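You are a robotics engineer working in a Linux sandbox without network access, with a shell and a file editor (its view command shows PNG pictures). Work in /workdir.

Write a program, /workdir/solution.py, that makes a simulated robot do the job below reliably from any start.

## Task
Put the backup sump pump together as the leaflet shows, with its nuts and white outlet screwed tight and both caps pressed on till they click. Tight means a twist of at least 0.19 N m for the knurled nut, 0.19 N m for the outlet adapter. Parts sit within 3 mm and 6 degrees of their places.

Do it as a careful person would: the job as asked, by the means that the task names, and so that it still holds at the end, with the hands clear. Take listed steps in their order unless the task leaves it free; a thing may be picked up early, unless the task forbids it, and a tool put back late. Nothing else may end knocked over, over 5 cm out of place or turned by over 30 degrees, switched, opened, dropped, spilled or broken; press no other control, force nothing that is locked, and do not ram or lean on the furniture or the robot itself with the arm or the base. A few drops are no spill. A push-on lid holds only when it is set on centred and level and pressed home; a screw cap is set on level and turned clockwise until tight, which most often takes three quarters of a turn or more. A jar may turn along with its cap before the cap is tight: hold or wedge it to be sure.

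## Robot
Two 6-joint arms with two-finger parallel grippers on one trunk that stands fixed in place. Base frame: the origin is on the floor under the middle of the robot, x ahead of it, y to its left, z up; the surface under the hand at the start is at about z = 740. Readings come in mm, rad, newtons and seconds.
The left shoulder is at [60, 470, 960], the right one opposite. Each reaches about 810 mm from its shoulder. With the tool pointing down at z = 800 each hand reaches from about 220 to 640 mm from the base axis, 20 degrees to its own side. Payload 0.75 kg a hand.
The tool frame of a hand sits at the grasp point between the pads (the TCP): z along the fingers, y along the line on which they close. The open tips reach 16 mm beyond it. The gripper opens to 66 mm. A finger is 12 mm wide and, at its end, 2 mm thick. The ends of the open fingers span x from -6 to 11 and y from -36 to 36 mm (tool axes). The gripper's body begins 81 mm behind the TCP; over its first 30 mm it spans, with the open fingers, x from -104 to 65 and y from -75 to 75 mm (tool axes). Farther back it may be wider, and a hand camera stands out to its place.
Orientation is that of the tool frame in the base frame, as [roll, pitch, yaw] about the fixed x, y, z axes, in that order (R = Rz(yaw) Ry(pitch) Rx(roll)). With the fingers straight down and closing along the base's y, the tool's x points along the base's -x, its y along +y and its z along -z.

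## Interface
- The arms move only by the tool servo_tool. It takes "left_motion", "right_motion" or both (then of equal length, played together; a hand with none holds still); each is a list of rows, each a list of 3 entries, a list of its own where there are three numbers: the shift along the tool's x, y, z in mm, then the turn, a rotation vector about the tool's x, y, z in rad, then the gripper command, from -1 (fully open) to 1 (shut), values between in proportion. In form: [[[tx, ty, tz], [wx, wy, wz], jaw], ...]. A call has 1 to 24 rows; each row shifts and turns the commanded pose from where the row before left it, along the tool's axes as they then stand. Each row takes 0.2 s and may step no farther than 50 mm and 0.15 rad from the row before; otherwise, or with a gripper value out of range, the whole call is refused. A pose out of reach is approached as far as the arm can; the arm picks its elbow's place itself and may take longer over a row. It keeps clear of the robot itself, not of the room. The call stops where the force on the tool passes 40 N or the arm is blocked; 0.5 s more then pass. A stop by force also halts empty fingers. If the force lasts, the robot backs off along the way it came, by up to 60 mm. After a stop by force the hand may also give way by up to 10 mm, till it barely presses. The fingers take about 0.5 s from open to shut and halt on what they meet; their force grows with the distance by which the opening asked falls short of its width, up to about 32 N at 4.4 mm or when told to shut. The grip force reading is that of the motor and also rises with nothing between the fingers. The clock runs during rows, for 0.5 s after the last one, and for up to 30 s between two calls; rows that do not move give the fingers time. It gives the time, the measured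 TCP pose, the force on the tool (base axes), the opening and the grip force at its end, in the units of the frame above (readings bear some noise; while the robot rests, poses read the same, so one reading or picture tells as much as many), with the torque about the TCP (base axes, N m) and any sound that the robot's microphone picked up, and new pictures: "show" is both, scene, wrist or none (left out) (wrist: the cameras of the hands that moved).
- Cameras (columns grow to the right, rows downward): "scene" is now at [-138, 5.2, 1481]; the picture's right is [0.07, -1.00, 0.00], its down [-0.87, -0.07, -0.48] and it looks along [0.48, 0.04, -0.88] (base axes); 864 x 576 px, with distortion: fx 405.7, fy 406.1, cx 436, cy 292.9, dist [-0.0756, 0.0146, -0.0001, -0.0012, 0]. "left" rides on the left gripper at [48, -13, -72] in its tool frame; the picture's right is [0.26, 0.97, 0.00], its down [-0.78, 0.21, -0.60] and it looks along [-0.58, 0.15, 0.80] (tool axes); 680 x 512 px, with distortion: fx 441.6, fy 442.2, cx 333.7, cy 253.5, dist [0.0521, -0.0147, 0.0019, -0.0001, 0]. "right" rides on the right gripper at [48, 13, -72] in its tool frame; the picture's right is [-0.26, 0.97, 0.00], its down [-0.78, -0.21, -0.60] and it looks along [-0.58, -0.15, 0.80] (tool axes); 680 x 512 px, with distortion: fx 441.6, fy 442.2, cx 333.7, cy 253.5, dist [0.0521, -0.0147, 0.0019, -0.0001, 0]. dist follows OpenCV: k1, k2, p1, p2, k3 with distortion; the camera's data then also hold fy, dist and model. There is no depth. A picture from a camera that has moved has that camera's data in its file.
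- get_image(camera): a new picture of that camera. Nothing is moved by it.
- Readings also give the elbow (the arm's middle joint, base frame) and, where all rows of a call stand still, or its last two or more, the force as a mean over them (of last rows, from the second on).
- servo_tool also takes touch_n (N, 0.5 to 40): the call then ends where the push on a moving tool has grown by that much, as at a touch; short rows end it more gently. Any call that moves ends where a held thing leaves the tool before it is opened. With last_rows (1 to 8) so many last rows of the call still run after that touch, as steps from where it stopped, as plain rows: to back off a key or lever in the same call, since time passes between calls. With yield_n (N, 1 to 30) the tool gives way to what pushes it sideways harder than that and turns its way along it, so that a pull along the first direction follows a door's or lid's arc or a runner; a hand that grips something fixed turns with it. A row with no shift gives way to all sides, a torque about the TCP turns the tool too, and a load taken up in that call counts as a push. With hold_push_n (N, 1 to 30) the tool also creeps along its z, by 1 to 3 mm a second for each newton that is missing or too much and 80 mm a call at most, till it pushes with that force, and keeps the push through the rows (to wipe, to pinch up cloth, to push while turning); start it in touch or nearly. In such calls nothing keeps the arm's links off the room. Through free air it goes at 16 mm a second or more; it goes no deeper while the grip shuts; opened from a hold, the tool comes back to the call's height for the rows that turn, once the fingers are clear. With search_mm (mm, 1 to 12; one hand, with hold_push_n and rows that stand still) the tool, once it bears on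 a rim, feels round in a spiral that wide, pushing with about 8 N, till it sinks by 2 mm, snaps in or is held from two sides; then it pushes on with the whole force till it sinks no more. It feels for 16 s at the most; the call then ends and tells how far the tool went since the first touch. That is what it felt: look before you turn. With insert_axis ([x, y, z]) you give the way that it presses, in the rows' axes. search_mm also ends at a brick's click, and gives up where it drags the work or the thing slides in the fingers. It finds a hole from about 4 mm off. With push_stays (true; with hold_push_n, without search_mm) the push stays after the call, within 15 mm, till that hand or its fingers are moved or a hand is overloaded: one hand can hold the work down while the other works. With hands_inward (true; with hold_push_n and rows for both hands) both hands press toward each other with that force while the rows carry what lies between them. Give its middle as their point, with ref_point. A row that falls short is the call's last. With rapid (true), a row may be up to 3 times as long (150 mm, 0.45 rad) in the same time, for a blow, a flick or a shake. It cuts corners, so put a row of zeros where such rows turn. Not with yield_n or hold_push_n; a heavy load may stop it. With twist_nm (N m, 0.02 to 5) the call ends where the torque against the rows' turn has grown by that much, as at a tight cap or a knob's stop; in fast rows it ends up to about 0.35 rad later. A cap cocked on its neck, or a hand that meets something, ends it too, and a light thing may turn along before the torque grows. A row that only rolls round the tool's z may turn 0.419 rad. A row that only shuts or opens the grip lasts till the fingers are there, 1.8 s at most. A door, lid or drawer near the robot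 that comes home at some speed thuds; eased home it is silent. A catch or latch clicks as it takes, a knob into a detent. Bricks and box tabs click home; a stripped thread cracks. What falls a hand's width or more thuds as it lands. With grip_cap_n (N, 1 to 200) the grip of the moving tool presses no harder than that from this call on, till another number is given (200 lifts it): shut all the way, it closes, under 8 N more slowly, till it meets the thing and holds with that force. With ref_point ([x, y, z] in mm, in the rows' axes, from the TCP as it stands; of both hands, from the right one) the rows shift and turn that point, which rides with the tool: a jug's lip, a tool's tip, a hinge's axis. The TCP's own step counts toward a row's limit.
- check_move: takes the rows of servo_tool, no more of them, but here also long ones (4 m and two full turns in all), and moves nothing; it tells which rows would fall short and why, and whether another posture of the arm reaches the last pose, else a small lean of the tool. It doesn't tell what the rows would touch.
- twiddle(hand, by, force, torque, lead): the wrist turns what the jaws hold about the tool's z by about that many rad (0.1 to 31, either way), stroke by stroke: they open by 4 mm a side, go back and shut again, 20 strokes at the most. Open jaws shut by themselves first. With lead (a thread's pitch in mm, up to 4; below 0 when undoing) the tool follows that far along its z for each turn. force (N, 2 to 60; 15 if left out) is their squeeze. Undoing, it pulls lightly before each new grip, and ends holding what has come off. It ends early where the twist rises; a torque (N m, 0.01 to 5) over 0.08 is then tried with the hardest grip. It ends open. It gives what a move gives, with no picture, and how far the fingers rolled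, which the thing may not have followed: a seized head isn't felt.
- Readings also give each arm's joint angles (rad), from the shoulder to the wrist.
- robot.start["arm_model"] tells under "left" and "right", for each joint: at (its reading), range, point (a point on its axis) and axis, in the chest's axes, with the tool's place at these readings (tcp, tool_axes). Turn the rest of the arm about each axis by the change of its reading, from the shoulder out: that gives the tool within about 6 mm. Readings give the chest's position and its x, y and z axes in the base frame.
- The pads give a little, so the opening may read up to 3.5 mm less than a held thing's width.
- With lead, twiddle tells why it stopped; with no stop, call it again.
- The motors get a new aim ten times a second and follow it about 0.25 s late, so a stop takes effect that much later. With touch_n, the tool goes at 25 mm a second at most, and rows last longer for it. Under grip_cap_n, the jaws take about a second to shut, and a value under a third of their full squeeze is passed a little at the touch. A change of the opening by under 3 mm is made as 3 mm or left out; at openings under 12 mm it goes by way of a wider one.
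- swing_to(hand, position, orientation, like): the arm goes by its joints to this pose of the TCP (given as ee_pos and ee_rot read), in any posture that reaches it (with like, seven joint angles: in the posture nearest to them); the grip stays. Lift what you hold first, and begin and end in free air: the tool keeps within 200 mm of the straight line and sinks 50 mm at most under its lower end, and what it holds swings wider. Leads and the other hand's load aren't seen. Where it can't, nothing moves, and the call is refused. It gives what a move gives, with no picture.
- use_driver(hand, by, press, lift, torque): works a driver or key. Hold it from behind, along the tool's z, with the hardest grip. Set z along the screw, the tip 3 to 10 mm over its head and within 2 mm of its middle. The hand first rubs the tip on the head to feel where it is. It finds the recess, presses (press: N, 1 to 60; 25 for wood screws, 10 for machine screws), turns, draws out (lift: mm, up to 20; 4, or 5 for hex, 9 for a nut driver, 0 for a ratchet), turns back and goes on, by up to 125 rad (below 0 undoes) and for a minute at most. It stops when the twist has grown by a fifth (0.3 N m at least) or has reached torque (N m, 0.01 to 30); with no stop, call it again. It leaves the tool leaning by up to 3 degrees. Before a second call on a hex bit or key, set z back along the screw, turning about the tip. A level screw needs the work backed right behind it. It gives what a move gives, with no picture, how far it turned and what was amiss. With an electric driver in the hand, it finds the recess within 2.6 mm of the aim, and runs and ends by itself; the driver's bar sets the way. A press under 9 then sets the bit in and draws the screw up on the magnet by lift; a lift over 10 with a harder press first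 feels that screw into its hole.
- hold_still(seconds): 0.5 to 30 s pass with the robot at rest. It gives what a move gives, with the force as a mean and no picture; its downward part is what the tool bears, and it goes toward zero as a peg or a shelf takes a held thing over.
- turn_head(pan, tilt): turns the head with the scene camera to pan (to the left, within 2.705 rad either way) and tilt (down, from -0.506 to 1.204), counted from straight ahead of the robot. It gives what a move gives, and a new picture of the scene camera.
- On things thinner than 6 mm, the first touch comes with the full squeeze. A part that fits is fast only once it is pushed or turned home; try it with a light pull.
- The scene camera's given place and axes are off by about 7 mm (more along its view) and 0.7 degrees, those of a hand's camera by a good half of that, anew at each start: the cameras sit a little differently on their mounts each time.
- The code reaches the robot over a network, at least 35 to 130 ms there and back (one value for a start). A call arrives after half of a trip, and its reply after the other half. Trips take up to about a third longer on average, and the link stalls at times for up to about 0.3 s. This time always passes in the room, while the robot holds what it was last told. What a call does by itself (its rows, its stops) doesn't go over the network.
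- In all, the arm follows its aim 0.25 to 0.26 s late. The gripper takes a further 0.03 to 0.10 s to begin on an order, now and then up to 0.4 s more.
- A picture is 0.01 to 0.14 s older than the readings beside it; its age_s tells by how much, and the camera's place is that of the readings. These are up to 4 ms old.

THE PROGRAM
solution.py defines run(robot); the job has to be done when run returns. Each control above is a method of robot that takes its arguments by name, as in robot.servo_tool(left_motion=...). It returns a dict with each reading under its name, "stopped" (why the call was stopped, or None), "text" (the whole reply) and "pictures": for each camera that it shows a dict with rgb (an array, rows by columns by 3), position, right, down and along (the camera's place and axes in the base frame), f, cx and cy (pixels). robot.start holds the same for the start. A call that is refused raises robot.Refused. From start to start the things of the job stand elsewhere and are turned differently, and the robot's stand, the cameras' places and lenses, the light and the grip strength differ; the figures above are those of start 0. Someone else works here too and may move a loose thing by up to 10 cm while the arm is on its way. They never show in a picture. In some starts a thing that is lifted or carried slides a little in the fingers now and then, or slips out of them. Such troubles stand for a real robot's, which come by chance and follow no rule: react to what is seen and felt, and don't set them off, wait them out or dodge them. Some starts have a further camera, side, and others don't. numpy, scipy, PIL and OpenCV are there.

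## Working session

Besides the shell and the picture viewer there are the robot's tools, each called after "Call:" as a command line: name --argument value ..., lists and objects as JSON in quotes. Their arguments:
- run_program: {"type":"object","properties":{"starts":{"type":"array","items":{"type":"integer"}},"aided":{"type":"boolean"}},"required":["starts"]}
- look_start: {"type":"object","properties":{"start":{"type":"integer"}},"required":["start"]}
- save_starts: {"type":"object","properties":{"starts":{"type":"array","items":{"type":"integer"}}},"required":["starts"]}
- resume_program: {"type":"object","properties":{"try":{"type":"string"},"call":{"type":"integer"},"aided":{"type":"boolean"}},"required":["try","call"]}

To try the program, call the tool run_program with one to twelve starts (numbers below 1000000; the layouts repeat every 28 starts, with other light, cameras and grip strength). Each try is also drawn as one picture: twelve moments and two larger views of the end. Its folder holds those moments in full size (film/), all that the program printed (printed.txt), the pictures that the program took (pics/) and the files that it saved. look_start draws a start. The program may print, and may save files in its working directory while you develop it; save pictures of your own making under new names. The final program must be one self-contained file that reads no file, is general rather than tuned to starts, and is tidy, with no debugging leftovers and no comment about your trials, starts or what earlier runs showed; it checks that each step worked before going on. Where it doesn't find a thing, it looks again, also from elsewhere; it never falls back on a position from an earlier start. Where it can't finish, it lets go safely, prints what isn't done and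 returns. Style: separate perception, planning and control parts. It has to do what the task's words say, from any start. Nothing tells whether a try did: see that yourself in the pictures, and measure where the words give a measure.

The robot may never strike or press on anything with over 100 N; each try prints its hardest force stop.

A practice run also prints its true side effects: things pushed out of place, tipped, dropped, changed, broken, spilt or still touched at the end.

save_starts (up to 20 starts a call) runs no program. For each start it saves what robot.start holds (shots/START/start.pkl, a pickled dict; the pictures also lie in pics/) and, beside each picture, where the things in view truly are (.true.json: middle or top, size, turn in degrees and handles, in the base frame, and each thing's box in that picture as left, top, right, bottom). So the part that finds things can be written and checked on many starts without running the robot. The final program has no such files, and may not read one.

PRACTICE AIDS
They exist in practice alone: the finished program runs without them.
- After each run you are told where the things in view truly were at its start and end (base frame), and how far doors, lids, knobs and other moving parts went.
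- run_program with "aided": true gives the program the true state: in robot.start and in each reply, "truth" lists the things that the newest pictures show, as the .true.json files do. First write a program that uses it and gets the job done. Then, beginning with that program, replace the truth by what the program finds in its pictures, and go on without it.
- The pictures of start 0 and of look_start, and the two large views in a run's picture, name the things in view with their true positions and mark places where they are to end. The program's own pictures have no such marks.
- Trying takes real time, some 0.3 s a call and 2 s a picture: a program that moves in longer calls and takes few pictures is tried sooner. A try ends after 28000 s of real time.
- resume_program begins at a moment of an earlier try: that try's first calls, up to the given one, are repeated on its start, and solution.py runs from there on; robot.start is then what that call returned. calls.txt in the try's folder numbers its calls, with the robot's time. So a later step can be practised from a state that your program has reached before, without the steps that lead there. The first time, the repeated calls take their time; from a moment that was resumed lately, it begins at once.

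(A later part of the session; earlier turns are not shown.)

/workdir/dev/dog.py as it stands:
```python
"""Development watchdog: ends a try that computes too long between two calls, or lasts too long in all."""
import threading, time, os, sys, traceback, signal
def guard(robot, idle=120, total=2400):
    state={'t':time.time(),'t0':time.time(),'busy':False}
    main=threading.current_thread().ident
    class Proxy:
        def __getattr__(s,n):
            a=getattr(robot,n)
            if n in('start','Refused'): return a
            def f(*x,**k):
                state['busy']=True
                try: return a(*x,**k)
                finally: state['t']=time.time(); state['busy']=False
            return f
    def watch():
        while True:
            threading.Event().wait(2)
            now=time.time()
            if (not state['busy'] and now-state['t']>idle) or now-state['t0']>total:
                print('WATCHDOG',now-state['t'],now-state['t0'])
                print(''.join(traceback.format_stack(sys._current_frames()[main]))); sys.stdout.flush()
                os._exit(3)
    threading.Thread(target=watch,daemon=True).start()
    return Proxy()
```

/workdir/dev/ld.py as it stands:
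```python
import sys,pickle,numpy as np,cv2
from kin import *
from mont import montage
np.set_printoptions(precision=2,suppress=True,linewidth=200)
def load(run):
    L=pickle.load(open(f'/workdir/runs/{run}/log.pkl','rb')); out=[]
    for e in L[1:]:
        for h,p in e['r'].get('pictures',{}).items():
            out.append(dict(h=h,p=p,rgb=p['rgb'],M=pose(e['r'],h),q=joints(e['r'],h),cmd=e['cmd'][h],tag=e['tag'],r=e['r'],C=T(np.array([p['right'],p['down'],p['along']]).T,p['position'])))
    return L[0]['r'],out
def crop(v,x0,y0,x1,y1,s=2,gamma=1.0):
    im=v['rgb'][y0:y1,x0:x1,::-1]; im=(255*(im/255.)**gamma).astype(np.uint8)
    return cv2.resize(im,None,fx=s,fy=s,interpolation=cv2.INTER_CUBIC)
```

View /workdir/view/a.png

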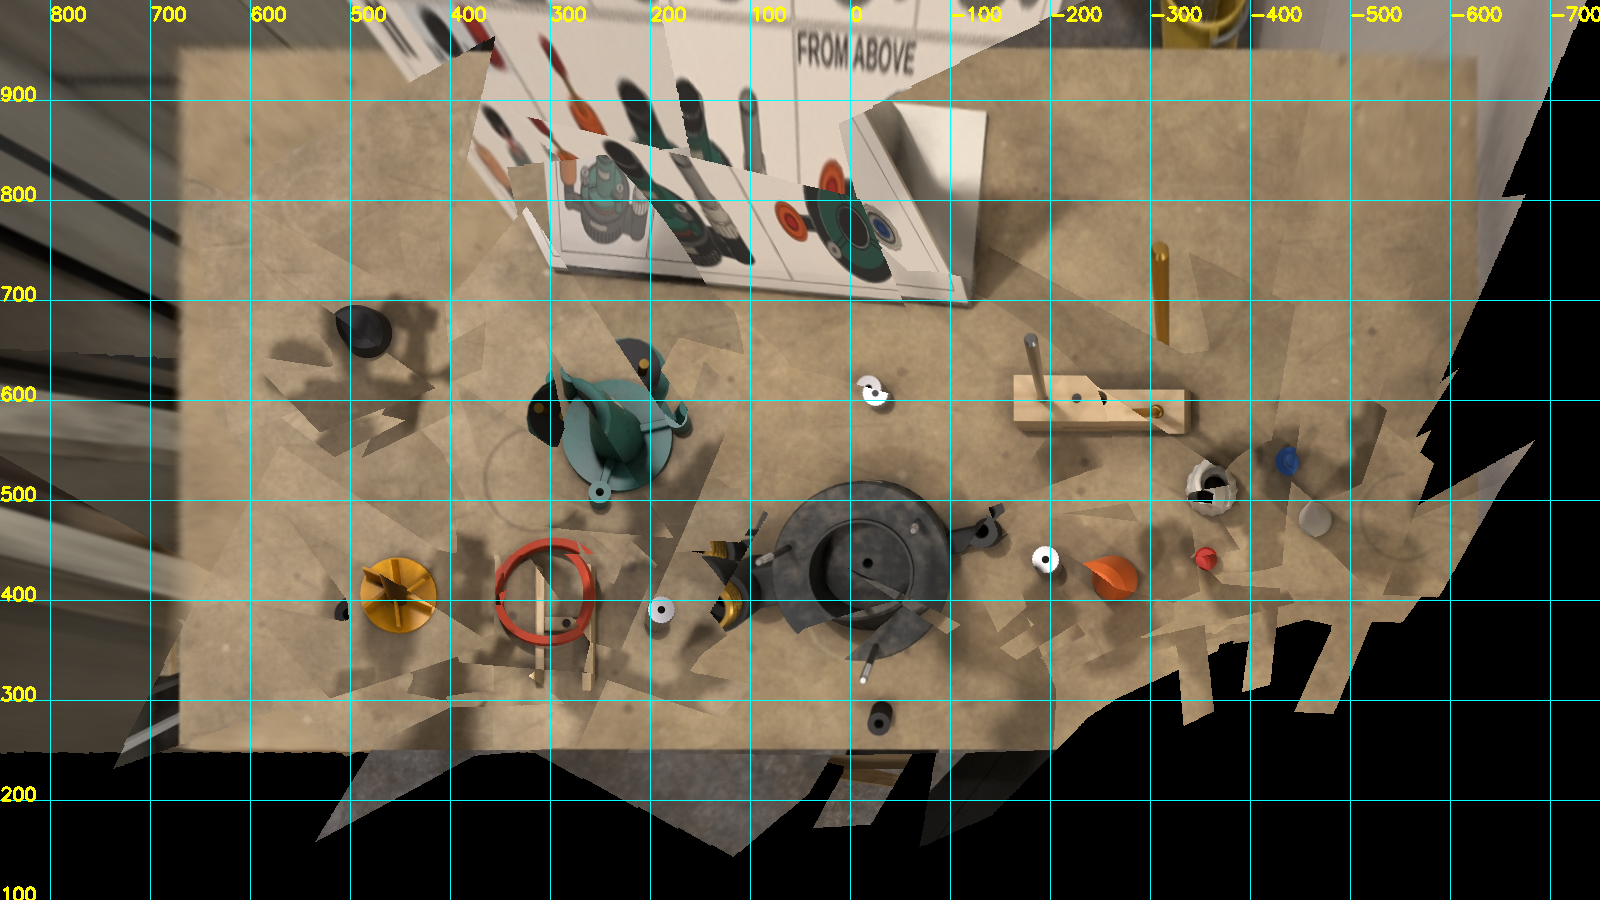

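```bash
cd /workdir; ls -la . dev; ls runs; cat solution.py | head -80
```

```text
.:
total 36
drwxr-xr-x  8 agent agent 4096 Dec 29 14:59 .
drwxr-xr-x 22 root  root  4096 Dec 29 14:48 ..
drwxr-xr-x  4 agent agent 4096 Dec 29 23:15 dev
drwxr-xr-x  2 agent agent 4096 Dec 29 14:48 pics
drwxr-xr-x 10 agent agent 4096 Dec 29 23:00 runs
drwxr-xr-x 30 agent agent 4096 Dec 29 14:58 shots
-rw-r--r--  1 agent agent 1995 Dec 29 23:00 solution.py
drwxr-xr-x  3 agent agent 4096 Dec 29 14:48 start0
drwxr-xr-x  2 agent agent 4096 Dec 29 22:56 view

dev:
total 880
drwxr-xr-x 4 agent agent   4096 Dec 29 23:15 .
drwxr-xr-x 8 agent agent   4096 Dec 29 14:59 ..
drwxr-xr-x 2 agent agent   4096 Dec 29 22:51 __pycache__
-rw-r--r-- 1 agent agent   2211 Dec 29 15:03 arm0.py
-rw-r--r-- 1 agent agent   2983 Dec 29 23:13 ba.py
-rw-r--r-- 1 agent agent 802792 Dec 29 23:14 ba2.pkl
-rw-r--r-- 1 agent agent   5535 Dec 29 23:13 ba2.py
-rw-r--r-- 1 agent agent   8596 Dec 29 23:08 cams_008_start3.pkl
-rw-r--r-- 1 agent agent   1074 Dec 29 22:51 dog.py
-rw-r--r-- 1 agent agent   2692 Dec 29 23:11 errm.py
-rw-r--r-- 1 agent agent   2940 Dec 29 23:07 fitfinger.py
-rw-r--r-- 1 agent agent  10366 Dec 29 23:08 geo.py
-rw-r--r-- 1 agent agent   1452 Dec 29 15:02 kin.py
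-rw-r--r-- 1 agent agent    699 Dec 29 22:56 ld.py
-rw-r--r-- 1 agent agent    587 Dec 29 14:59 mont.py
-rw-r--r-- 1 agent agent   5408 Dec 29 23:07 mounts.pkl
-rw-r--r-- 1 agent agent   1998 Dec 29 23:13 shapes.py
drwxr-xr-x 2 agent agent   4096 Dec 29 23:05 src
-rw-r--r-- 1 agent agent   1653 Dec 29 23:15 topv.py
003_start2
004_start2
005_start0
006_start0
007_start0
008_start18
008_start3
008_start9
import sys; sys.path.insert(0,'/workdir/dev')
from arm0 import *
from dog import guard
def run(robot):
    robot=guard(robot,total=900)
    np.set_printoptions(precision=2,suppress=True,linewidth=200)
    g=Rig(robot); rng=np.random.default_rng(0)
    things=robot.start['truth']
    tg={t['name']:np.array(t['centre']) for t in things}
    g.park('right')
    def sync(h,M):
        q=ik(h,M)
        try:
            t=g.r['clock']
            g.r=robot.swing_to(hand=h,position=M[:3,3].tolist(),orientation=Rot.from_matrix(M[:3,:3]).as_euler('xyz').tolist(),like=np.insert(q,2,0).tolist())
            g.cmd[h]=M; g.keep(g.r,'swing'); print('swing',round(g.r['clock']-t,1),pose(g.r,h)[:3,3]-M[:3,3])
        except robot.Refused as e: print('refused',e)
    for h in ['left','right']:
        s=SIGN[h]; sh=np.array([60,-s*470])
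        n=0
        for k in range(3000):
            c=tg['pump housing'] if n%4!=3 else (tg['pump motor'] if h=='left' else tg['outlet adapter'])
            az=np.arctan2(*(c[:2]-sh)[::-1])
            R=rz(az)@ry(-rng.uniform(-0.4,0.7))@rx(rng.uniform(-0.3,0.3))@down(rng.uniform(-2.6,2.6))
            M=g.view(h,c+rng.normal(0,12,3),rng.uniform(210,340),R)
            if not feasible(h,M) or M[2,3]<915 or M[0,3]<250 or M[0,3]>600 or ik(h,M)[4]<0.4 or abs(ik(h,M)[3])>1.2: continue
            q0=ik(h,g.cmd[h]);q1=ik(h,M)
            P=[fk(h,q0+(q1-q0)*a) for a in np.linspace(0,1,12)]
            if min(p[2,3] for p in P)<905 or max(p[0,3] for p in P)>610: continue
            r=g.jmove(h,M,show='wrist',tag='view')
            if 'reach' in r['text'] or n==3: sync(h,M)
            n+=1
            if n>=22: break
        M=T(rz(s*0.5)@ry(0.3)@down(0),(400,-s*330,920)); g.jmove(h,M)
        for j in (-1,-0.5,0,0.5,0.8,1): 
            r=g.lmove(h,M,jaw=j,still=3,show='wrist',tag='jaw'); print(j,r[h+'_gripper_width'],r[h+'_finger_force'],r['clock'])
        g.lmove(h,M,jaw=-1)
        g.park(h)
    r=robot.get_image(camera='scene')
    g.save()
```

```bash
cd /workdir/dev; cat kin.py; cat arm0.py; cat dog.py
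```

```text
import numpy as np, cv2
from scipy.spatial.transform import Rotation as Rot
SIGN={'left':-1.0,'right':1.0}
def rx(a): c,s=np.cos(a),np.sin(a); return np.array([[1,0,0],[0,c,-s],[0,s,c]])
def ry(a): c,s=np.cos(a),np.sin(a); return np.array([[c,0,s],[0,1,0],[-s,0,c]])
def rz(a): c,s=np.cos(a),np.sin(a); return np.array([[c,-s,0],[s,c,0],[0,0,1]])
def T(R=np.eye(3),p=(0,0,0)):
    M=np.eye(4);M[:3,:3]=R;M[:3,3]=p;return M
def inv(M): return T(M[:3,:3].T,-M[:3,:3].T@M[:3,3])
def rotvec(R): return Rot.from_matrix(R).as_rotvec()
def rot(w): return Rot.from_rotvec(w).as_matrix()
def pose(r,h): return T(Rot.from_euler('xyz',r[h+'_ee_rot']).as_matrix(),r[h+'_ee_pos'])
def joints(r,h): return np.array(r[h+'_joint angles'])[[0,1,3,4,5,6]]
def fk(h,q):
    s=SIGN[h]
    M=T(rz(s*q[0]),(60,-s*470,960))@T(ry(q[1]))@T(ry(q[2]),(60,0,300))@T(rz(s*q[3]),(0,0,300))@T(ry(q[4]))@T(rz(s*q[5]),(0,0,200))
    return M
def ik(h,M,q0=None):
    s=SIGN[h]
    w=M[:3,3]-200*M[:3,2]-np.array([60,-s*470,960])
    az=np.arctan2(w[1],w[0]); r=np.hypot(w[0],w[1]); d=np.hypot(r,w[2]); a=np.hypot(60,300); o=np.arctan2(60,300)
    c=(d*d-a*a-300**2)/(2*a*300)
    if abs(c)>1: return None
    e=np.arccos(c)
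    q2=np.arctan2(r,w[2])-np.arctan2(300*np.sin(e),a+300*np.cos(e))-o; q3=e+o
    W=(rz(az)@ry(q2+q3)).T@M[:3,:3]
    q5=np.arccos(np.clip(W[2,2],-1,1)); q4=np.arctan2(W[1,2],W[0,2]); q6=np.arctan2(W[2,1],-W[2,0])
    return np.array([s*az,q2,q3,s*q4,q5,s*q6])
import numpy as np, pickle, time
from kin import *
LO=np.array([-3.0,-1.78,0.25,-3.0,-1.8,-3.0]);HI=np.array([3.0,1.2,3.08,3.0,2.17,3.0])
def feasible(h,M):
    q=ik(h,M)
    return q is not None and np.all(q>LO) and np.all(q<HI) and q[4]>0.15
def down(yaw=0.): return rz(yaw)@np.diag([-1.,1,-1])
class Rig:
    def __init__(s,robot):
        s.robot=robot; s.r=robot.start; s.cmd={h:pose(s.r,h) for h in SIGN}; s.jaw={h:-1. for h in SIGN}
        s.cam={}
        for h in SIGN:
            p=s.r['pictures'][h]; s.cam[h]=inv(pose(s.r,h))@T(np.array([p['right'],p['down'],p['along']]).T,p['position'])
        s.log=[]; s.keep(s.r,'start')
    def keep(s,r,tag):
        s.log.append(dict(tag=tag,cmd={k:v.copy() for k,v in s.cmd.items()},r={k:v for k,v in r.items() if k!='text'}))
    def save(s): pickle.dump(s.log,open('log.pkl','wb'))
    def play(s,h,Ms,jaw=None,tag='',**k):
        if jaw is not None: s.jaw[h]=jaw
        rows=[];C=s.cmd[h]
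        for M in Ms:
            D=inv(C)@M; rows.append([D[:3,3].tolist(),rotvec(D[:3,:3]).tolist(),s.jaw[h]]);C=M
        while rows:
            kk=k if len(rows)<=24 else {}
            s.r=s.robot.servo_tool(**{h+'_motion':rows[:24]},**kk); rows=rows[24:]
        s.cmd[h]=C; s.keep(s.r,tag)
        if s.r['stopped'] or 'reach' in s.r['text']: print('!!',tag,s.r['stopped'],[l for l in s.r['text'].split('\n') if 'reach' in l])
        return s.r
    def jmove(s,h,M,**k):
        q0=ik(h,s.cmd[h]);q1=ik(h,M)
        for n in range(1,200):
            Ms=[fk(h,q0+(q1-q0)*i/n) for i in range(n+1)]
            if all(np.linalg.norm(b[:3,3]-a[:3,3])<45 and np.linalg.norm(rotvec(a[:3,:3].T@b[:3,:3]))<0.14 for a,b in zip(Ms,Ms[1:])): break
        return s.play(h,Ms[1:],**k)
    def lmove(s,h,M,step=40,still=0,**k):
        A=s.cmd[h];w=rotvec(A[:3,:3].T@M[:3,:3]);d=M[:3,3]-A[:3,3]
        n=max(1,int(np.ceil(max(np.linalg.norm(d)/step,np.linalg.norm(w)/0.14))))
        return s.play(h,[T(A[:3,:3]@rot(w*i/n),A[:3,3]+d*i/n) for i in range(1,n+1)]+[M]*still,**k)
    def view(s,h,target,dist,R):
        C=s.cam[h]
        return T(R,np.array(target)-R@(C[:3,3]+dist*C[:3,2]))
    def park(s,h):
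        s.jmove(h,T(down(0),(300,-SIGN[h]*470,1000)))
"""Development watchdog: ends a try that computes too long between two calls, or lasts too long in all."""
import threading, time, os, sys, traceback, signal
def guard(robot, idle=120, total=2400):
    state={'t':time.time(),'t0':time.time(),'busy':False}
    main=threading.current_thread().ident
    class Proxy:
        def __getattr__(s,n):
            a=getattr(robot,n)
            if n in('start','Refused'): return a
            def f(*x,**k):
                state['busy']=True
                try: return a(*x,**k)
                finally: state['t']=time.time(); state['busy']=False
            return f
    def watch():
        while True:
            threading.Event().wait(2)
            now=time.time()
            if (not state['busy'] and now-state['t']>idle) or now-state['t0']>total:
                print('WATCHDOG',now-state['t'],now-state['t0'])
                print(''.join(traceback.format_stack(sys._current_frames()[main]))); sys.stdout.flush()
                os._exit(3)
    threading.Thread(target=watch,daemon=True).start()
    return Proxy()
```

```bash
cd /workdir/dev; cat geo.py; cat shapes.py; cat errm.py
```

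```text
import numpy as np, cv2
from kin import *
MATERIALS=['table','wood','dark','steel','brass','white','grey','green','yellow','red','orange','blue']
TONE=np.array([(0,0,0),(.3,0,0),(-.9,-.2,.3),(.1,-.15,.25),(0,.15,-.7),(.35,-.13,.22),(.05,-.17,.3),(-.45,-.6,.2),(0,.25,-1.1),(-.4,.9,.25),(-.1,.55,-.4),(-.35,-.75,.75)])
class Shape:
    def __init__(s,*bodies,boxes=()):
        F=[];V=[];s.vid=[]
        for b,(x,y,prof) in enumerate(bodies):
            m=None;pts=[]
            for c in prof:
                if isinstance(c,str): m=MATERIALS.index(c)
                else: pts.append((c[0],c[1],m))
            nrm=[]
            for i,(a,c) in enumerate(zip(pts,pts[1:])):
                F.append((x,y,a[0],a[1],c[0],c[1],c[2])); s.vid.append((len(V)+i,len(V)+i+1))
                n=np.array([c[1]-a[1],a[0]-c[0]]);nrm.append(n/np.linalg.norm(n))
            for i,a in enumerate(pts):
                n=nrm[max(i-1,0)]+nrm[min(i,len(nrm)-1)]
                V.append((x,y,a[0],a[1],*(n/np.linalg.norm(n)),b))
        s.F=np.array(F,float);s.V=np.array(V,float);s.vid=np.array(s.vid)
        s.boxes=[(np.array(lo,float),np.array(hi,float),rz(a),MATERIALS.index(m)) for lo,hi,a,m in boxes]
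        s.height=s.V[:,3].max(); s.radius=(np.hypot(s.V[:,0],s.V[:,1])+s.V[:,2]).max()
        s.material=np.r_[s.F[:,6],[b[3] for b in s.boxes]].astype(int)
    def cast(s,o,d):
        x,y,r0,z0,r1,z1,_=s.F.T
        ox,oy=o[0]-x,o[1]-y; dx,dy,dz=d[:,0:1],d[:,1:2],d[:,2:3]
        flat=np.abs(z1-z0)<1e-6
        with np.errstate(all='ignore'):
            k=np.where(flat,0,(r1-r0)/(z1-z0)); ro=r0+k*(o[2]-z0)
            a=dx*dx+dy*dy-(k*dz)**2; b=ox*dx+oy*dy-ro*k*dz; c=ox*ox+oy*oy-ro*ro
            root=np.sqrt(b*b-a*c); t=np.full(a.shape,np.inf)
            for u in ((-b-root)/a,(-b+root)/a):
                z=o[2]+u*dz
                t=np.where(~flat&(u>0)&((z-z0)*(z-z1)<=0)&(u<t),u,t)
            u=(z0-o[2])/dz; r=np.hypot(ox+u*dx,oy+u*dy)
            t=np.where(flat&(u>0)&((r-r0)*(r-r1)<=0),u,t)
            for lo,hi,R,_ in s.boxes:
                a,b=(lo-o@R)/(d@R),(hi-o@R)/(d@R)
                near,far=np.minimum(a,b).max(1),np.maximum(a,b).min(1)
                t=np.c_[t,np.where((near<far)&(near>0),near,np.inf)]
        f=t.argmin(1)
        return t[np.arange(len(t)),f],f
    def outline(s,o,step):
        out=[]
        for i,(x,y,r,z,nr,nz,_) in enumerate(s.V):
            if r<1e-6: continue
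            n=int(np.clip(2*np.pi*r/step,8,120)); a=(np.arange(n)+0.5)*2*np.pi/n; c,sn=np.cos(a),np.sin(a); e=np.ones(n)
            out.append(np.c_[x+r*c,y+r*sn,z*e,-sn,c,0*e,nr*c,nr*sn,nz*e,i*e,i*e,0*e,a])
        for (x,y,r0,z0,r1,z1,_),(i,j) in zip(s.F,s.vid):
            L=np.hypot(r1-r0,z1-z0); nr,nz=(z1-z0)/L,(r0-r1)/L
            if nr<0.2 or L<step*0.7: continue
            c=(r0-nz*(o[2]-z0)/nr)/np.hypot(o[0]-x,o[1]-y)
            if abs(c)>=1: continue
            n=max(1,int(L/step)); u=(np.arange(n)+0.5)/n; e=np.ones(n); r=r0+(r1-r0)*u
            for a in np.arctan2(o[1]-y,o[0]-x)+np.arccos(c)*np.array([-1,1]):
                ca,sa=np.cos(a),np.sin(a)
                out.append(np.c_[x+r*ca,y+r*sa,z0+(z1-z0)*u,-nz*ca*e,-nz*sa*e,nr*e,nr*ca*e,nr*sa*e,nz*e,i*e,j*e,u,a*e])
        return np.vstack(out)
def ring_of(R,angles,prof): return [(R*np.cos(np.radians(a)),R*np.sin(np.radians(a)),prof) for a in angles]
exec(open('/workdir/dev/shapes.py').read())
LAB=np.array([[1/3,1/3,1/3],[1,-1,0],[0,-1,1]])
class Pic:
    def __init__(s,p,mask=None):
        s.K=np.array([[p['f'],0,p['cx']],[0,p.get('fy',p['f']),p['cy']],[0,0,1]])
        s.rgb=cv2.undistort(p['rgb'],s.K,np.array(p['dist'],float))
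        s.f=p['f'];s.h,s.w=s.rgb.shape[:2]
        s.im=cv2.GaussianBlur(s.rgb.astype(np.float32),(0,0),0.7)
        s.free=cv2.erode(cv2.undistort(np.full((s.h,s.w),255,np.uint8),s.K,np.array(p['dist'],float)),np.ones((5,5)),borderValue=0)>250
        if mask is not None: s.free&=~mask
    def project(s,P): q=P@s.K.T; return q[...,:2]/np.maximum(q[...,2:],1e-3)
    def rays(s,uv): d=np.c_[uv,np.ones(len(uv))]@np.linalg.inv(s.K).T; return d/np.linalg.norm(d,axis=1,keepdims=True)
    def sample(s,im,uv):
        sh=uv.shape[:-1]; m=uv.reshape(sh[0],-1,2).astype(np.float32)
        return cv2.remap(im,m,None,cv2.INTER_LINEAR,borderMode=cv2.BORDER_REPLICATE).reshape(sh+im.shape[2:])
    def is_free(s,uv):
        u=np.clip(np.rint(uv[...,0]),0,s.w-1).astype(int);v=np.clip(np.rint(uv[...,1]),0,s.h-1).astype(int)
        return s.free[v,u]
def apply(M,P): return P@M[:3,:3].T+M[:3,3]
def cast_all(scene,d):
    t=np.full(len(d),np.inf);f=np.full(len(d),-1);m=np.zeros(len(d),int)
    for k,(sh,M) in enumerate(scene):
        c=apply(M,np.array([0,0,sh.height/2]))
        near=np.flatnonzero(c@c-(d@c)**2<sh.radius**2+sh.height**2/4+1)
        if not len(near): continue
        tt,ff=sh.cast(inv(M)[:3,3],d[near]@M[:3,:3]); b=tt<t[near]; near=near[b]
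        t[near]=tt[b];f[near]=1000*k+ff[b];m[near]=sh.material[ff[b]]
    return t,f,m
def visible_outline(pic,sh,M,others=(),px=5):
    o=inv(M)[:3,3]; O=sh.outline(o,px*np.linalg.norm(o-[0,0,sh.height/2])/pic.f)
    P=apply(M,O[:,:3]); uv=pic.project(P); k=pic.is_free(uv)&(P[:,2]>20); O,P,uv=O[k],P[k],uv[k]
    scene=[(sh,M)]+list(others)
    Q=apply(M,O[:,:3]+0.08*O[:,6:9]); L=np.linalg.norm(Q,axis=1)
    k=cast_all(scene,Q/L[:,None])[0]>L; O,P,uv=O[k],P[k],uv[k]
    t=pic.project(P+O[:,3:6]@M[:3,:3].T*0.1)-uv; n=np.c_[-t[:,1],t[:,0]]/np.linalg.norm(t,axis=1,keepdims=True)
    N=len(O); _,f,m=cast_all(scene,pic.rays(np.vstack([uv+n*d for d in(-0.6,0.6,-2.5,2.5)])))
    f=f.reshape(4,N);m=m.reshape(4,N)
    same=m[0]==m[1]
    k=(f[0]!=f[1])&(m[0]==m[2])&(m[1]==m[3])&(~same|((f[0]==f[2])&(f[1]==f[3])))
    return O[k],uv[k],n[k],m[0][k],m[1][k]
WEIGH=np.array([0.6,1.3,1.3])
def edge_strength(pic,uv,n,ma,mb,reach):
    s=np.arange(-reach-2,reach+3); t=np.c_[n[:,1],-n[:,0]]
    pts=uv[:,None]+n[:,None]*s[None,:,None]
    I=sum(pic.sample(pic.im,pts+t[:,None]*k) for k in(-1.5,0,1.5))/3
    g=I[:,2:]-I[:,:-2]; mean=(I[:,2:]+I[:,:-2])/2
    G=((g/(mean+12))@LAB.T)*WEIGH
    e=(TONE[mb]-TONE[ma])*WEIGH; size=np.linalg.norm(e,axis=1); same=ma==mb
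    e/=np.maximum(size,1e-6)[:,None]
    S=np.einsum('nsk,nk->ns',G,e)
    loose=np.abs(G[...,0])
    shiny=np.isin(ma,(3,4,6))|np.isin(mb,(3,4,6))
    S=np.where(same[:,None],loose,np.where(shiny[:,None],np.maximum(S,0.6*loose),S))
    return S,np.linalg.norm(g,axis=2),pic.is_free(pts[:,1:-1])
def match(pic,uv,n,ma,mb,reach):
    S,A,free=edge_strength(pic,uv,n,ma,mb,reach)
    off=np.arange(-reach,reach+1)
    peak=(A[:,1:-1]>=A[:,:-2])&(A[:,1:-1]>A[:,2:])&free[:,1:-1]
    Sc=S[:,1:-1]; W=np.where(peak,np.clip(Sc,0,None)/(np.abs(Sc)+0.12),0)
    j=(W*np.exp(-0.5*(off/(0.7*reach))**2)).argmax(1); i=np.arange(len(j))
    a,b,c=A[i,j],A[i,j+1],A[i,j+2]
    d=off[j]+np.clip(0.5*(a-c)/np.minimum(a-2*b+c,-1e-6),-0.5,0.5)
    return d,np.where(W[i,j]>0.13,W[i,j],0)
def pix_jac(pic,P,n):
    g=np.c_[n[:,0]*pic.K[0,0]/P[:,2],n[:,1]*pic.K[1,1]/P[:,2],-(n[:,0]*pic.K[0,0]*P[:,0]+n[:,1]*pic.K[1,1]*P[:,1])/P[:,2]**2]
    return g
def best_shift(pic,sets,reach):
    uv,n,ma,mb=[np.concatenate(x) for x in zip(*sets)]
    im=cv2.GaussianBlur(pic.im,(0,0),1.2); Lg=(np.log(im+12)@LAB.T*WEIGH).astype(np.float32)
    gy,gx=np.gradient(Lg,axis=(0,1)); gx*=pic.free[...,None];gy*=pic.free[...,None]
    k=np.linspace(0,len(uv)-1,min(len(uv),250)).astype(int); uv,n,ma,mb=uv[k],n[k],ma[k],mb[k]
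    r=np.arange(-reach,reach+1,2); D=np.stack(np.meshgrid(r,r),-1).reshape(-1,2)
    pts=uv[:,None]+D[None]
    G=pic.sample(gx,pts)*n[:,0,None,None]+pic.sample(gy,pts)*n[:,1,None,None]
    e=(TONE[mb]-TONE[ma])*WEIGH;e/=np.maximum(np.linalg.norm(e,axis=1),1e-6)[:,None]
    S=np.where((ma==mb)[:,None],0.5*np.abs(G[...,0]),np.einsum('nsk,nk->ns',G,e))
    sc=(S/(np.abs(S)+0.03)).mean(0); j=sc.argmax()
    return D[j],sc[j]
def draw(pic,scene,scale=1,gamma=0.7):
    im=cv2.resize((255*(pic.rgb[...,::-1]/255.)**gamma).astype(np.uint8),None,fx=scale,fy=scale,interpolation=cv2.INTER_CUBIC)
    for k,(sh,M) in enumerate(scene):
        O,uv,n,ma,mb=visible_outline(pic,sh,M,scene[:k]+scene[k+1:])
        for p,s in zip(uv,ma==mb): cv2.circle(im,tuple(np.rint(((p+.5)*scale-.5)*4).astype(int)),4,(255,255,0) if s else (0,255,0),-1,cv2.LINE_AA,2)
    return im
def nominal(h):
    s=SIGN[h]; R=rz(s*np.radians(14.8))@np.array([[0,-0.803,-0.596],[1,0,0],[0,-0.596,0.803]]); u,_,v=np.linalg.svd(R)
    return T(u@v,(48,13*s,-72))
def finger_section(L): return [(-1.8-.354*L,.097*L),(8+.204*L,.097*L),(8+.204*L,2.3+.424*L),(-1.8-.354*L,2.3+.424*L)]
def finger_mask(pic,mount,w,grow=4):
    m=np.zeros((pic.h,pic.w),np.uint8);M=inv(mount)
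    for s in(-1,1):
        P=np.array([(x,s*(w/2+y),16-L) for L in(0,80) for x,y in finger_section(L)])
        B=np.array([(x,s*(w/2+y),z) for x,z in((15,-32),(26,-44),(30,-56),(30,-70),(-10,-70),(-10,-32)) for y in(8,34)])
        for Q in(P,B):
            cv2.fillConvexPoly(m,cv2.convexHull(np.clip(pic.project(apply(M,Q)),-9000,9000).astype(np.int32)),1)
    return cv2.dilate(m,np.ones((2*grow+1,)*2,np.uint8))>0
def finger_points(w):
    P=[];D=[];C=[]
    for s in(-1,1):
        c=lambda i,L:np.array([finger_section(L)[i][0],s*(w/2+finger_section(L)[i][1]),16-L])
        for A,B,n in((c(0,0),c(1,0),5),(c(2,0),c(2,45),16),(c(0,0),c(0,45),16)):
            u=(np.arange(n)+.7)/(n+.4); P.append(A+np.outer(u,B-A));D.append(np.tile(B-A,(n,1)));C.append(np.tile([0,s*(w/2+6),-12],(n,1)))
    return np.vstack(P),np.vstack(D),np.vstack(C)
def fit_mount(h,pics):
    from scipy.optimize import least_squares
    x=np.zeros(6);P,D,C=finger_points(66)
    cam=lambda x:nominal(h)@T(rot(x[3:]),x[:3])
    for reach in(40,30,20,12,8,5,4):
        M=inv(cam(x));obs=[]
        for pic in pics:
            uv=pic.project(apply(M,P));t=pic.project(apply(M,P+D*.01))-uv
            n=np.c_[-t[:,1],t[:,0]]/np.linalg.norm(t,axis=1,keepdims=True); n*=np.sign(((uv-pic.project(apply(M,C)))*n).sum(1))[:,None]
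            d,W=match(pic,uv,n,np.full(len(uv),2),np.zeros(len(uv),int),reach); obs.append((uv+n*d[:,None],n,W*(W>0.6)*pic.is_free(uv)))
        x=least_squares(lambda x:np.r_[np.concatenate([((pic.project(apply(inv(cam(x)),P))-o[0])*o[1]).sum(1)*o[2]/max(.5,reach/8) for o in obs]),x/[2.5,2.5,6,.006,.006,.006]],x,loss='soft_l1',x_scale='jac').x
    return cam(x)
STUD=['steel',(2.8,46),(2.8,83),(2.0,84),(0,84)]
LUG=['green',(3.3,0),(10,0),(10,20),(3.3,20),'dark',(3.3,0)]
SHAPES={
'pump housing':Shape((0,0,['dark',(0,0),(76,0),(76,43),(73,46),(45,46),(45,49),(42.5,49),(42.5,22),(4.5,22),(4.5,2)]),
   (118,0,['dark',(0,0),(25,0),(25,49.5),(19.6,49.5),'brass',(19.6,60),(17.8,62),(14.7,62),(14.7,39),'dark',(9,39),(9,10)]),
   (-116,0,['dark',(0,0),(15,0),(15,30),(6.5,30),(5,28.5),(5,5)]),*ring_of(64,(90,210,330),STUD),
   boxes=[((70,-15,0),(98,15,30),0,'dark'),((-105,-9,0),(-70,9,17),0,'dark')]),
'impeller shaft':Shape((0,0,['steel',(0,0),(2.7,0),(4,1.5),(4,74.5),(2.7,76),(0,76)])),
'impeller':Shape((0,0,['yellow',(4.3,0),(38,0),(38,3),(12,3),'dark',(12,49.5),(10,52),(4.3,52),(4.3,0)]),boxes=[((12,-1.2,3),(36,1.2,14),np.radians(a),'yellow') for a in range(0,0,60)]),
'seal ring':Shape((0,0,['red',(45.6,0),(53,0),(53,6),(45.6,6),(45.6,0)])),
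'pump motor':Shape((0,0,['green',(0,0),(55,0),(55,5.5),(28,5.5),(28,60),(26,62),(20,62),'dark',(20,67),(0,67)]),*ring_of(64,(90,210,330),LUG),
   (8,0,['brass',(2.9,67),(2.9,73),(0,73)]),(-8,0,['brass',(2.9,67),(2.9,73),(0,73)])),
'check poppet':Shape((0,0,['blue',(0,0),(7,0),(7,8),(13.5,8),(13.5,12.5),(6,12.5),(6,37),(5,38),(0,38)])),
'riser pipe':Shape((0,0,['grey',(13,0),(15.5,0),(16.7,1.2),(16.7,78.8),(15.5,80),(13,80),(13,0)])),
'float rod':Shape((0,0,['brass',(0,0),(2.7,0),(4,1.5),(4,16),(6,16),(6,19),(4,19),(4,133.5),(2.7,135),(0,135)])),
'float bumper':Shape((0,0,['dark',(4.5,0),(11,0),(11,14),(4.5,14),(4.5,0)])),
'float':Shape((0,0,['orange',(5.5,0),(19,0),(24,5),(24,45),(19,50),(5.5,50),(5.5,0)])),
'knurled nut':Shape((0,0,['steel',(3,0),(8,0),(8,3.5),(12.1,3.5),(12.1,17),(3,17),'dark',(3,0)])),
'terminal cap':Shape((0,0,['dark',(0,0),(25,0),(25,16.5),(21.5,20),(0,20)])),
'outlet adapter':Shape((0,0,['white',(20,0),(25.5,0),(25.5,24),(21.5,24),(21.5,47),(18,47),(17,45.5),(17,25),(11,25),'dark',(11,12)])),
'float stop':Shape((0,0,['red',(0,0),(10.5,0),(10.5,16),(8,19),(0,19)])),
}
from ld import *
from geo import *
from scipy.optimize import least_squares
D=pickle.load(open('ba2.pkl','rb'))
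def frames(h,q,L=np.zeros(4)):
    s=SIGN[h];Fs=[];M=T(np.eye(3),(60,-s*470,960))
    for R,p in((rz(s*q[0]),(0,0,0)),(ry(q[1]),(0,0,0)),(ry(q[2]),(60,0,300+L[0])),(rz(s*q[3]),(0,0,200)),(ry(q[4]),(0,0,100+L[1])),(rz(s*q[5]),(0,0,105))):
        M=M@T(R,p);Fs.append(M)
    return Fs+[M@T(np.eye(3),(0,0,95+L[2]))]
def grav(h,q):
    F=frames(h,q);ax=[2,1,1,2,1,2];s=SIGN[h];sg=[s,1,1,s,1,s]
    cs=[(1,.8,apply(F[1],np.array([20,0,200]))),(2,.4,apply(F[2],np.array([0,0,100]))),(3,.45,apply(F[3],np.array([0,0,60]))),(5,.9,apply(F[5],np.array([0,0,0])))]
    return np.array([sum(sg[i]*F[i][:3,ax[i]]@np.cross(c-F[i][:3,3],[0,0,-9.81*m/1000]) for k,m,c in cs if k>=i) for i in range(6)])
def model(h,v,x,use):
    q=ik(h,v['M']);e=ik(h,v['cmd'])-q
    qq=q+x[:6]+x[12:18]*grav(h,q)+x[24:30]*np.clip(e/np.radians([.1,1,.7,.4,.4,.3]),-1,1)+x[33:39]*np.sin(q)+x[39:45]*np.cos(q)
    B=T(np.eye(3),(60,-SIGN[h]*470,960))
    return B@T(rot(x[9:12]),x[6:9])@inv(B)@frames(h,qq,x[30:33])[-1]@T(rot(x[21:24]),x[18:21])
groups=dict(off=(0,6,.04),basep=(6,9,3),baser=(9,12,.01),sag=(12,18,.01),toolp=(18,21,2),toolr=(21,24,.01),lash=(24,30,.005),link=(30,33,2),ecc=(33,45,.01))
def fit(run,h,use,show=False):
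    V=[v for v in D[run]['V'] if v['h']==h and v['qual']>0.7 and np.sqrt(np.trace(v['cov'][3:,3:]))<0.006 and np.linalg.norm(v['cmd'][:3,3]-v['M'][:3,3])<30]
    sig=np.zeros(45)
    for u in use: a,b,s=groups[u];sig[a:b]=s
    k=sig>0
    Ls=[np.linalg.cholesky(np.linalg.inv(v['cov']+np.diag([.4]*3+[.002]*3)**2)).T for v in V]
    def res(z,raw=False):
        x=np.zeros(45);x[k]=z*sig[k];r=[]
        for v,L in zip(V,Ls):
            E=inv(model(h,v,x,use)@D[run]['mounts'][h])@v['C'];e=np.r_[E[:3,3],rotvec(E[:3,:3])];r.append(e if raw else L@e)
        return np.array(r) if raw else np.r_[np.ravel(r),z]
    o=least_squares(res,np.zeros(k.sum()),loss='soft_l1',max_nfev=8);x=np.zeros(45);x[k]=o.x*sig[k]
    r=res(o.x,True)
    if show: print(run,h,len(V),' '.join(f"{u}{x[groups[u][0]:groups[u][1]]*(57.3 if groups[u][2]<.5 else 1)}" for u in use))
    return np.r_[np.median(np.linalg.norm(r[:,:3],axis=1)),57.3*np.median(np.linalg.norm(r[:,3:],axis=1))],x
if __name__=='__main__':
    for use in(['off'],['off','toolp','toolr'],['off','toolp','toolr','sag'],['off','toolp','toolr','basep','baser'],['off','toolp','toolr','basep','baser','sag'],['off','toolp','toolr','basep','baser','sag','lash'],['off','toolp','toolr','basep','baser','sag','ecc','link']):
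        print(use,np.ravel([fit(run,h,use,len(use)==6)[0] for run in list(D)[1:] for h in SIGN]),flush=True)
```

View /workdir/start0/pics/000_scene.png

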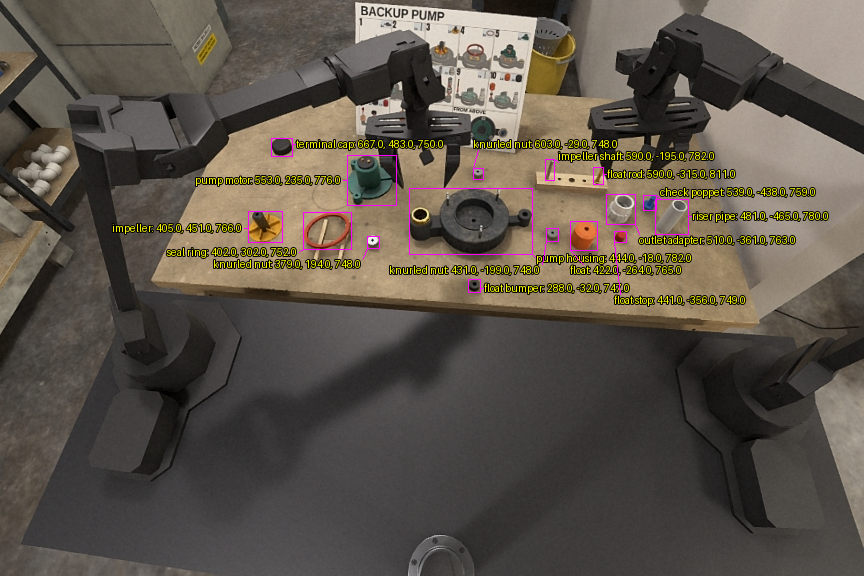

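```bash
cd /workdir; ls view; cat dev/ld.py dev/mont.py; python -c "
import json;d=json.load(open('shots/0/pics/000_scene.true.json'));print(json.dumps(d)[:4000])"
```

```text
a.png
c0.png
c1.png
c2.png
m0.png
m1.png
import sys,pickle,numpy as np,cv2
from kin import *
from mont import montage
np.set_printoptions(precision=2,suppress=True,linewidth=200)
def load(run):
    L=pickle.load(open(f'/workdir/runs/{run}/log.pkl','rb')); out=[]
    for e in L[1:]:
        for h,p in e['r'].get('pictures',{}).items():
            out.append(dict(h=h,p=p,rgb=p['rgb'],M=pose(e['r'],h),q=joints(e['r'],h),cmd=e['cmd'][h],tag=e['tag'],r=e['r'],C=T(np.array([p['right'],p['down'],p['along']]).T,p['position'])))
    return L[0]['r'],out
def crop(v,x0,y0,x1,y1,s=2,gamma=1.0):
    im=v['rgb'][y0:y1,x0:x1,::-1]; im=(255*(im/255.)**gamma).astype(np.uint8)
    return cv2.resize(im,None,fx=s,fy=s,interpolation=cv2.INTER_CUBIC)
import sys, cv2, numpy as np
def montage(ims, cols, w, labels=None):
    out=[]
    h=int(w*0.72)
    for i,im in enumerate(ims):
        s=min(w/im.shape[1],h/im.shape[0])
        r=cv2.resize(im,None,fx=s,fy=s,interpolation=cv2.INTER_AREA if s<1 else cv2.INTER_CUBIC)
        c=np.zeros((h,w,3),np.uint8); c[:r.shape[0],:r.shape[1]]=r[:h,:w]
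        if labels: cv2.putText(c,str(labels[i]),(3,14),0,0.5,(0,255,255),1)
        out.append(c)
    while len(out)%cols: out.append(np.zeros((h,w,3),np.uint8))
    return np.vstack([np.hstack(out[i:i+cols]) for i in range(0,len(out),cols)])
{"time_s": 0.0, "things": [{"name": "pump housing", "centre": [444.0, -18.0, 782.0], "size": [274.0, 152.0, 84.0], "yaw": 102.0, "tilt": 0, "foot_top_z": [740.0, 824.0], "box": [409, 188, 532, 254]}, {"name": "impeller shaft", "centre": [590.0, -195.0, 782.0], "size": [8.0, 8.0, 76.0], "yaw": -90.0, "tilt": 0, "foot_top_z": [744.0, 820.0], "box": [545, 159, 554, 180]}, {"name": "impeller", "centre": [405.0, 451.0, 766.0], "size": [76.0, 76.0, 52.0], "yaw": 157.0, "tilt": 0, "foot_top_z": [740.0, 792.0], "box": [248, 211, 282, 242]}, {"name": "seal ring", "centre": [402.0, 302.0, 752.0], "size": [106.0, 106.0, 6.0], "yaw": -90.0, "tilt": 10, "foot_top_z": [736.0, 769.0], "box": [303, 212, 351, 249]}, {"name": "pump motor", "centre": [553.0, 235.0, 776.0], "size": [133.0, 130.0, 73.0], "yaw": 73.0, "tilt": 0, "foot_top_z": [740.0, 813.0], "box": [347, 155, 396, 205]}, {"name": "check poppet", "centre": [539.0, -438.0, 759.0], "size": [27.0, 27.0, 38.0], "yaw": -144.0, "tilt": 0, "foot_top_z": [740.0, 778.0], "box": [643, 195, 656, 210]}, {"name": "riser pipe", "centre": [481.0, -465.0, 780.0], "size": [33.0, 33.0, 80.0], "yaw": 126.0, "tilt": 0, "foot_top_z": [740.0, 820.0], "box": [655, 199, 688, 234]}, {"name": "float rod", "centre": [590.0, -315.0, 811.0], "size": [12.0, 12.0, 135.0], "yaw": -90.0, "tilt": 0, "foot_top_z": [744.0, 879.0], "box": [593, 167, 603, 184]}, {"name": "float bumper", "centre": [288.0, -32.0, 747.0], "size": [22.0, 22.0, 14.0], "yaw": -90.0, "tilt": 0, "foot_top_z": [740.0, 754.0], "box": [468, 279, 480, 292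]}, {"name": "float", "centre": [422.0, -264.0, 765.0], "size": [48.0, 48.0, 50.0], "yaw": 106.0, "tilt": 0, "foot_top_z": [740.0, 790.0], "box": [570, 221, 597, 250]}, {"name": "knurled nut", "centre": [431.0, -199.0, 748.0], "size": [25.0, 25.0, 17.0], "yaw": -77.0, "tilt": 0, "foot_top_z": [740.0, 757.0], "box": [546, 228, 558, 241]}, {"name": "knurled nut", "centre": [603.0, -29.0, 748.0], "size": [25.0, 25.0, 17.0], "yaw": -138.0, "tilt": 0, "foot_top_z": [740.0, 757.0], "box": [473, 168, 483, 179]}, {"name": "knurled nut", "centre": [379.0, 194.0, 748.0], "size": [25.0, 25.0, 17.0], "yaw": 156.0, "tilt": 0, "foot_top_z": [740.0, 757.0], "box": [367, 236, 379, 248]}, {"name": "terminal cap", "centre": [667.0, 483.0, 750.0], "size": [50.0, 50.0, 20.0], "yaw": -83.0, "tilt": 0, "foot_top_z": [740.0, 760.0], "box": [271, 138, 292, 156]}, {"name": "outlet adapter", "centre": [510.0, -361.0, 763.0], "size": [52.0, 52.0, 47.0], "yaw": 91.0, "tilt": 0, "foot_top_z": [740.0, 787.0], "box": [606, 194, 635, 224]}, {"name": "float stop", "centre": [441.0, -356.0, 749.0], "size": [21.0, 21.0, 19.0], "yaw": 31.0, "tilt": 0, "foot_top_z": [740.0, 759.0], "box": [614, 231, 626, 242]}]}
```

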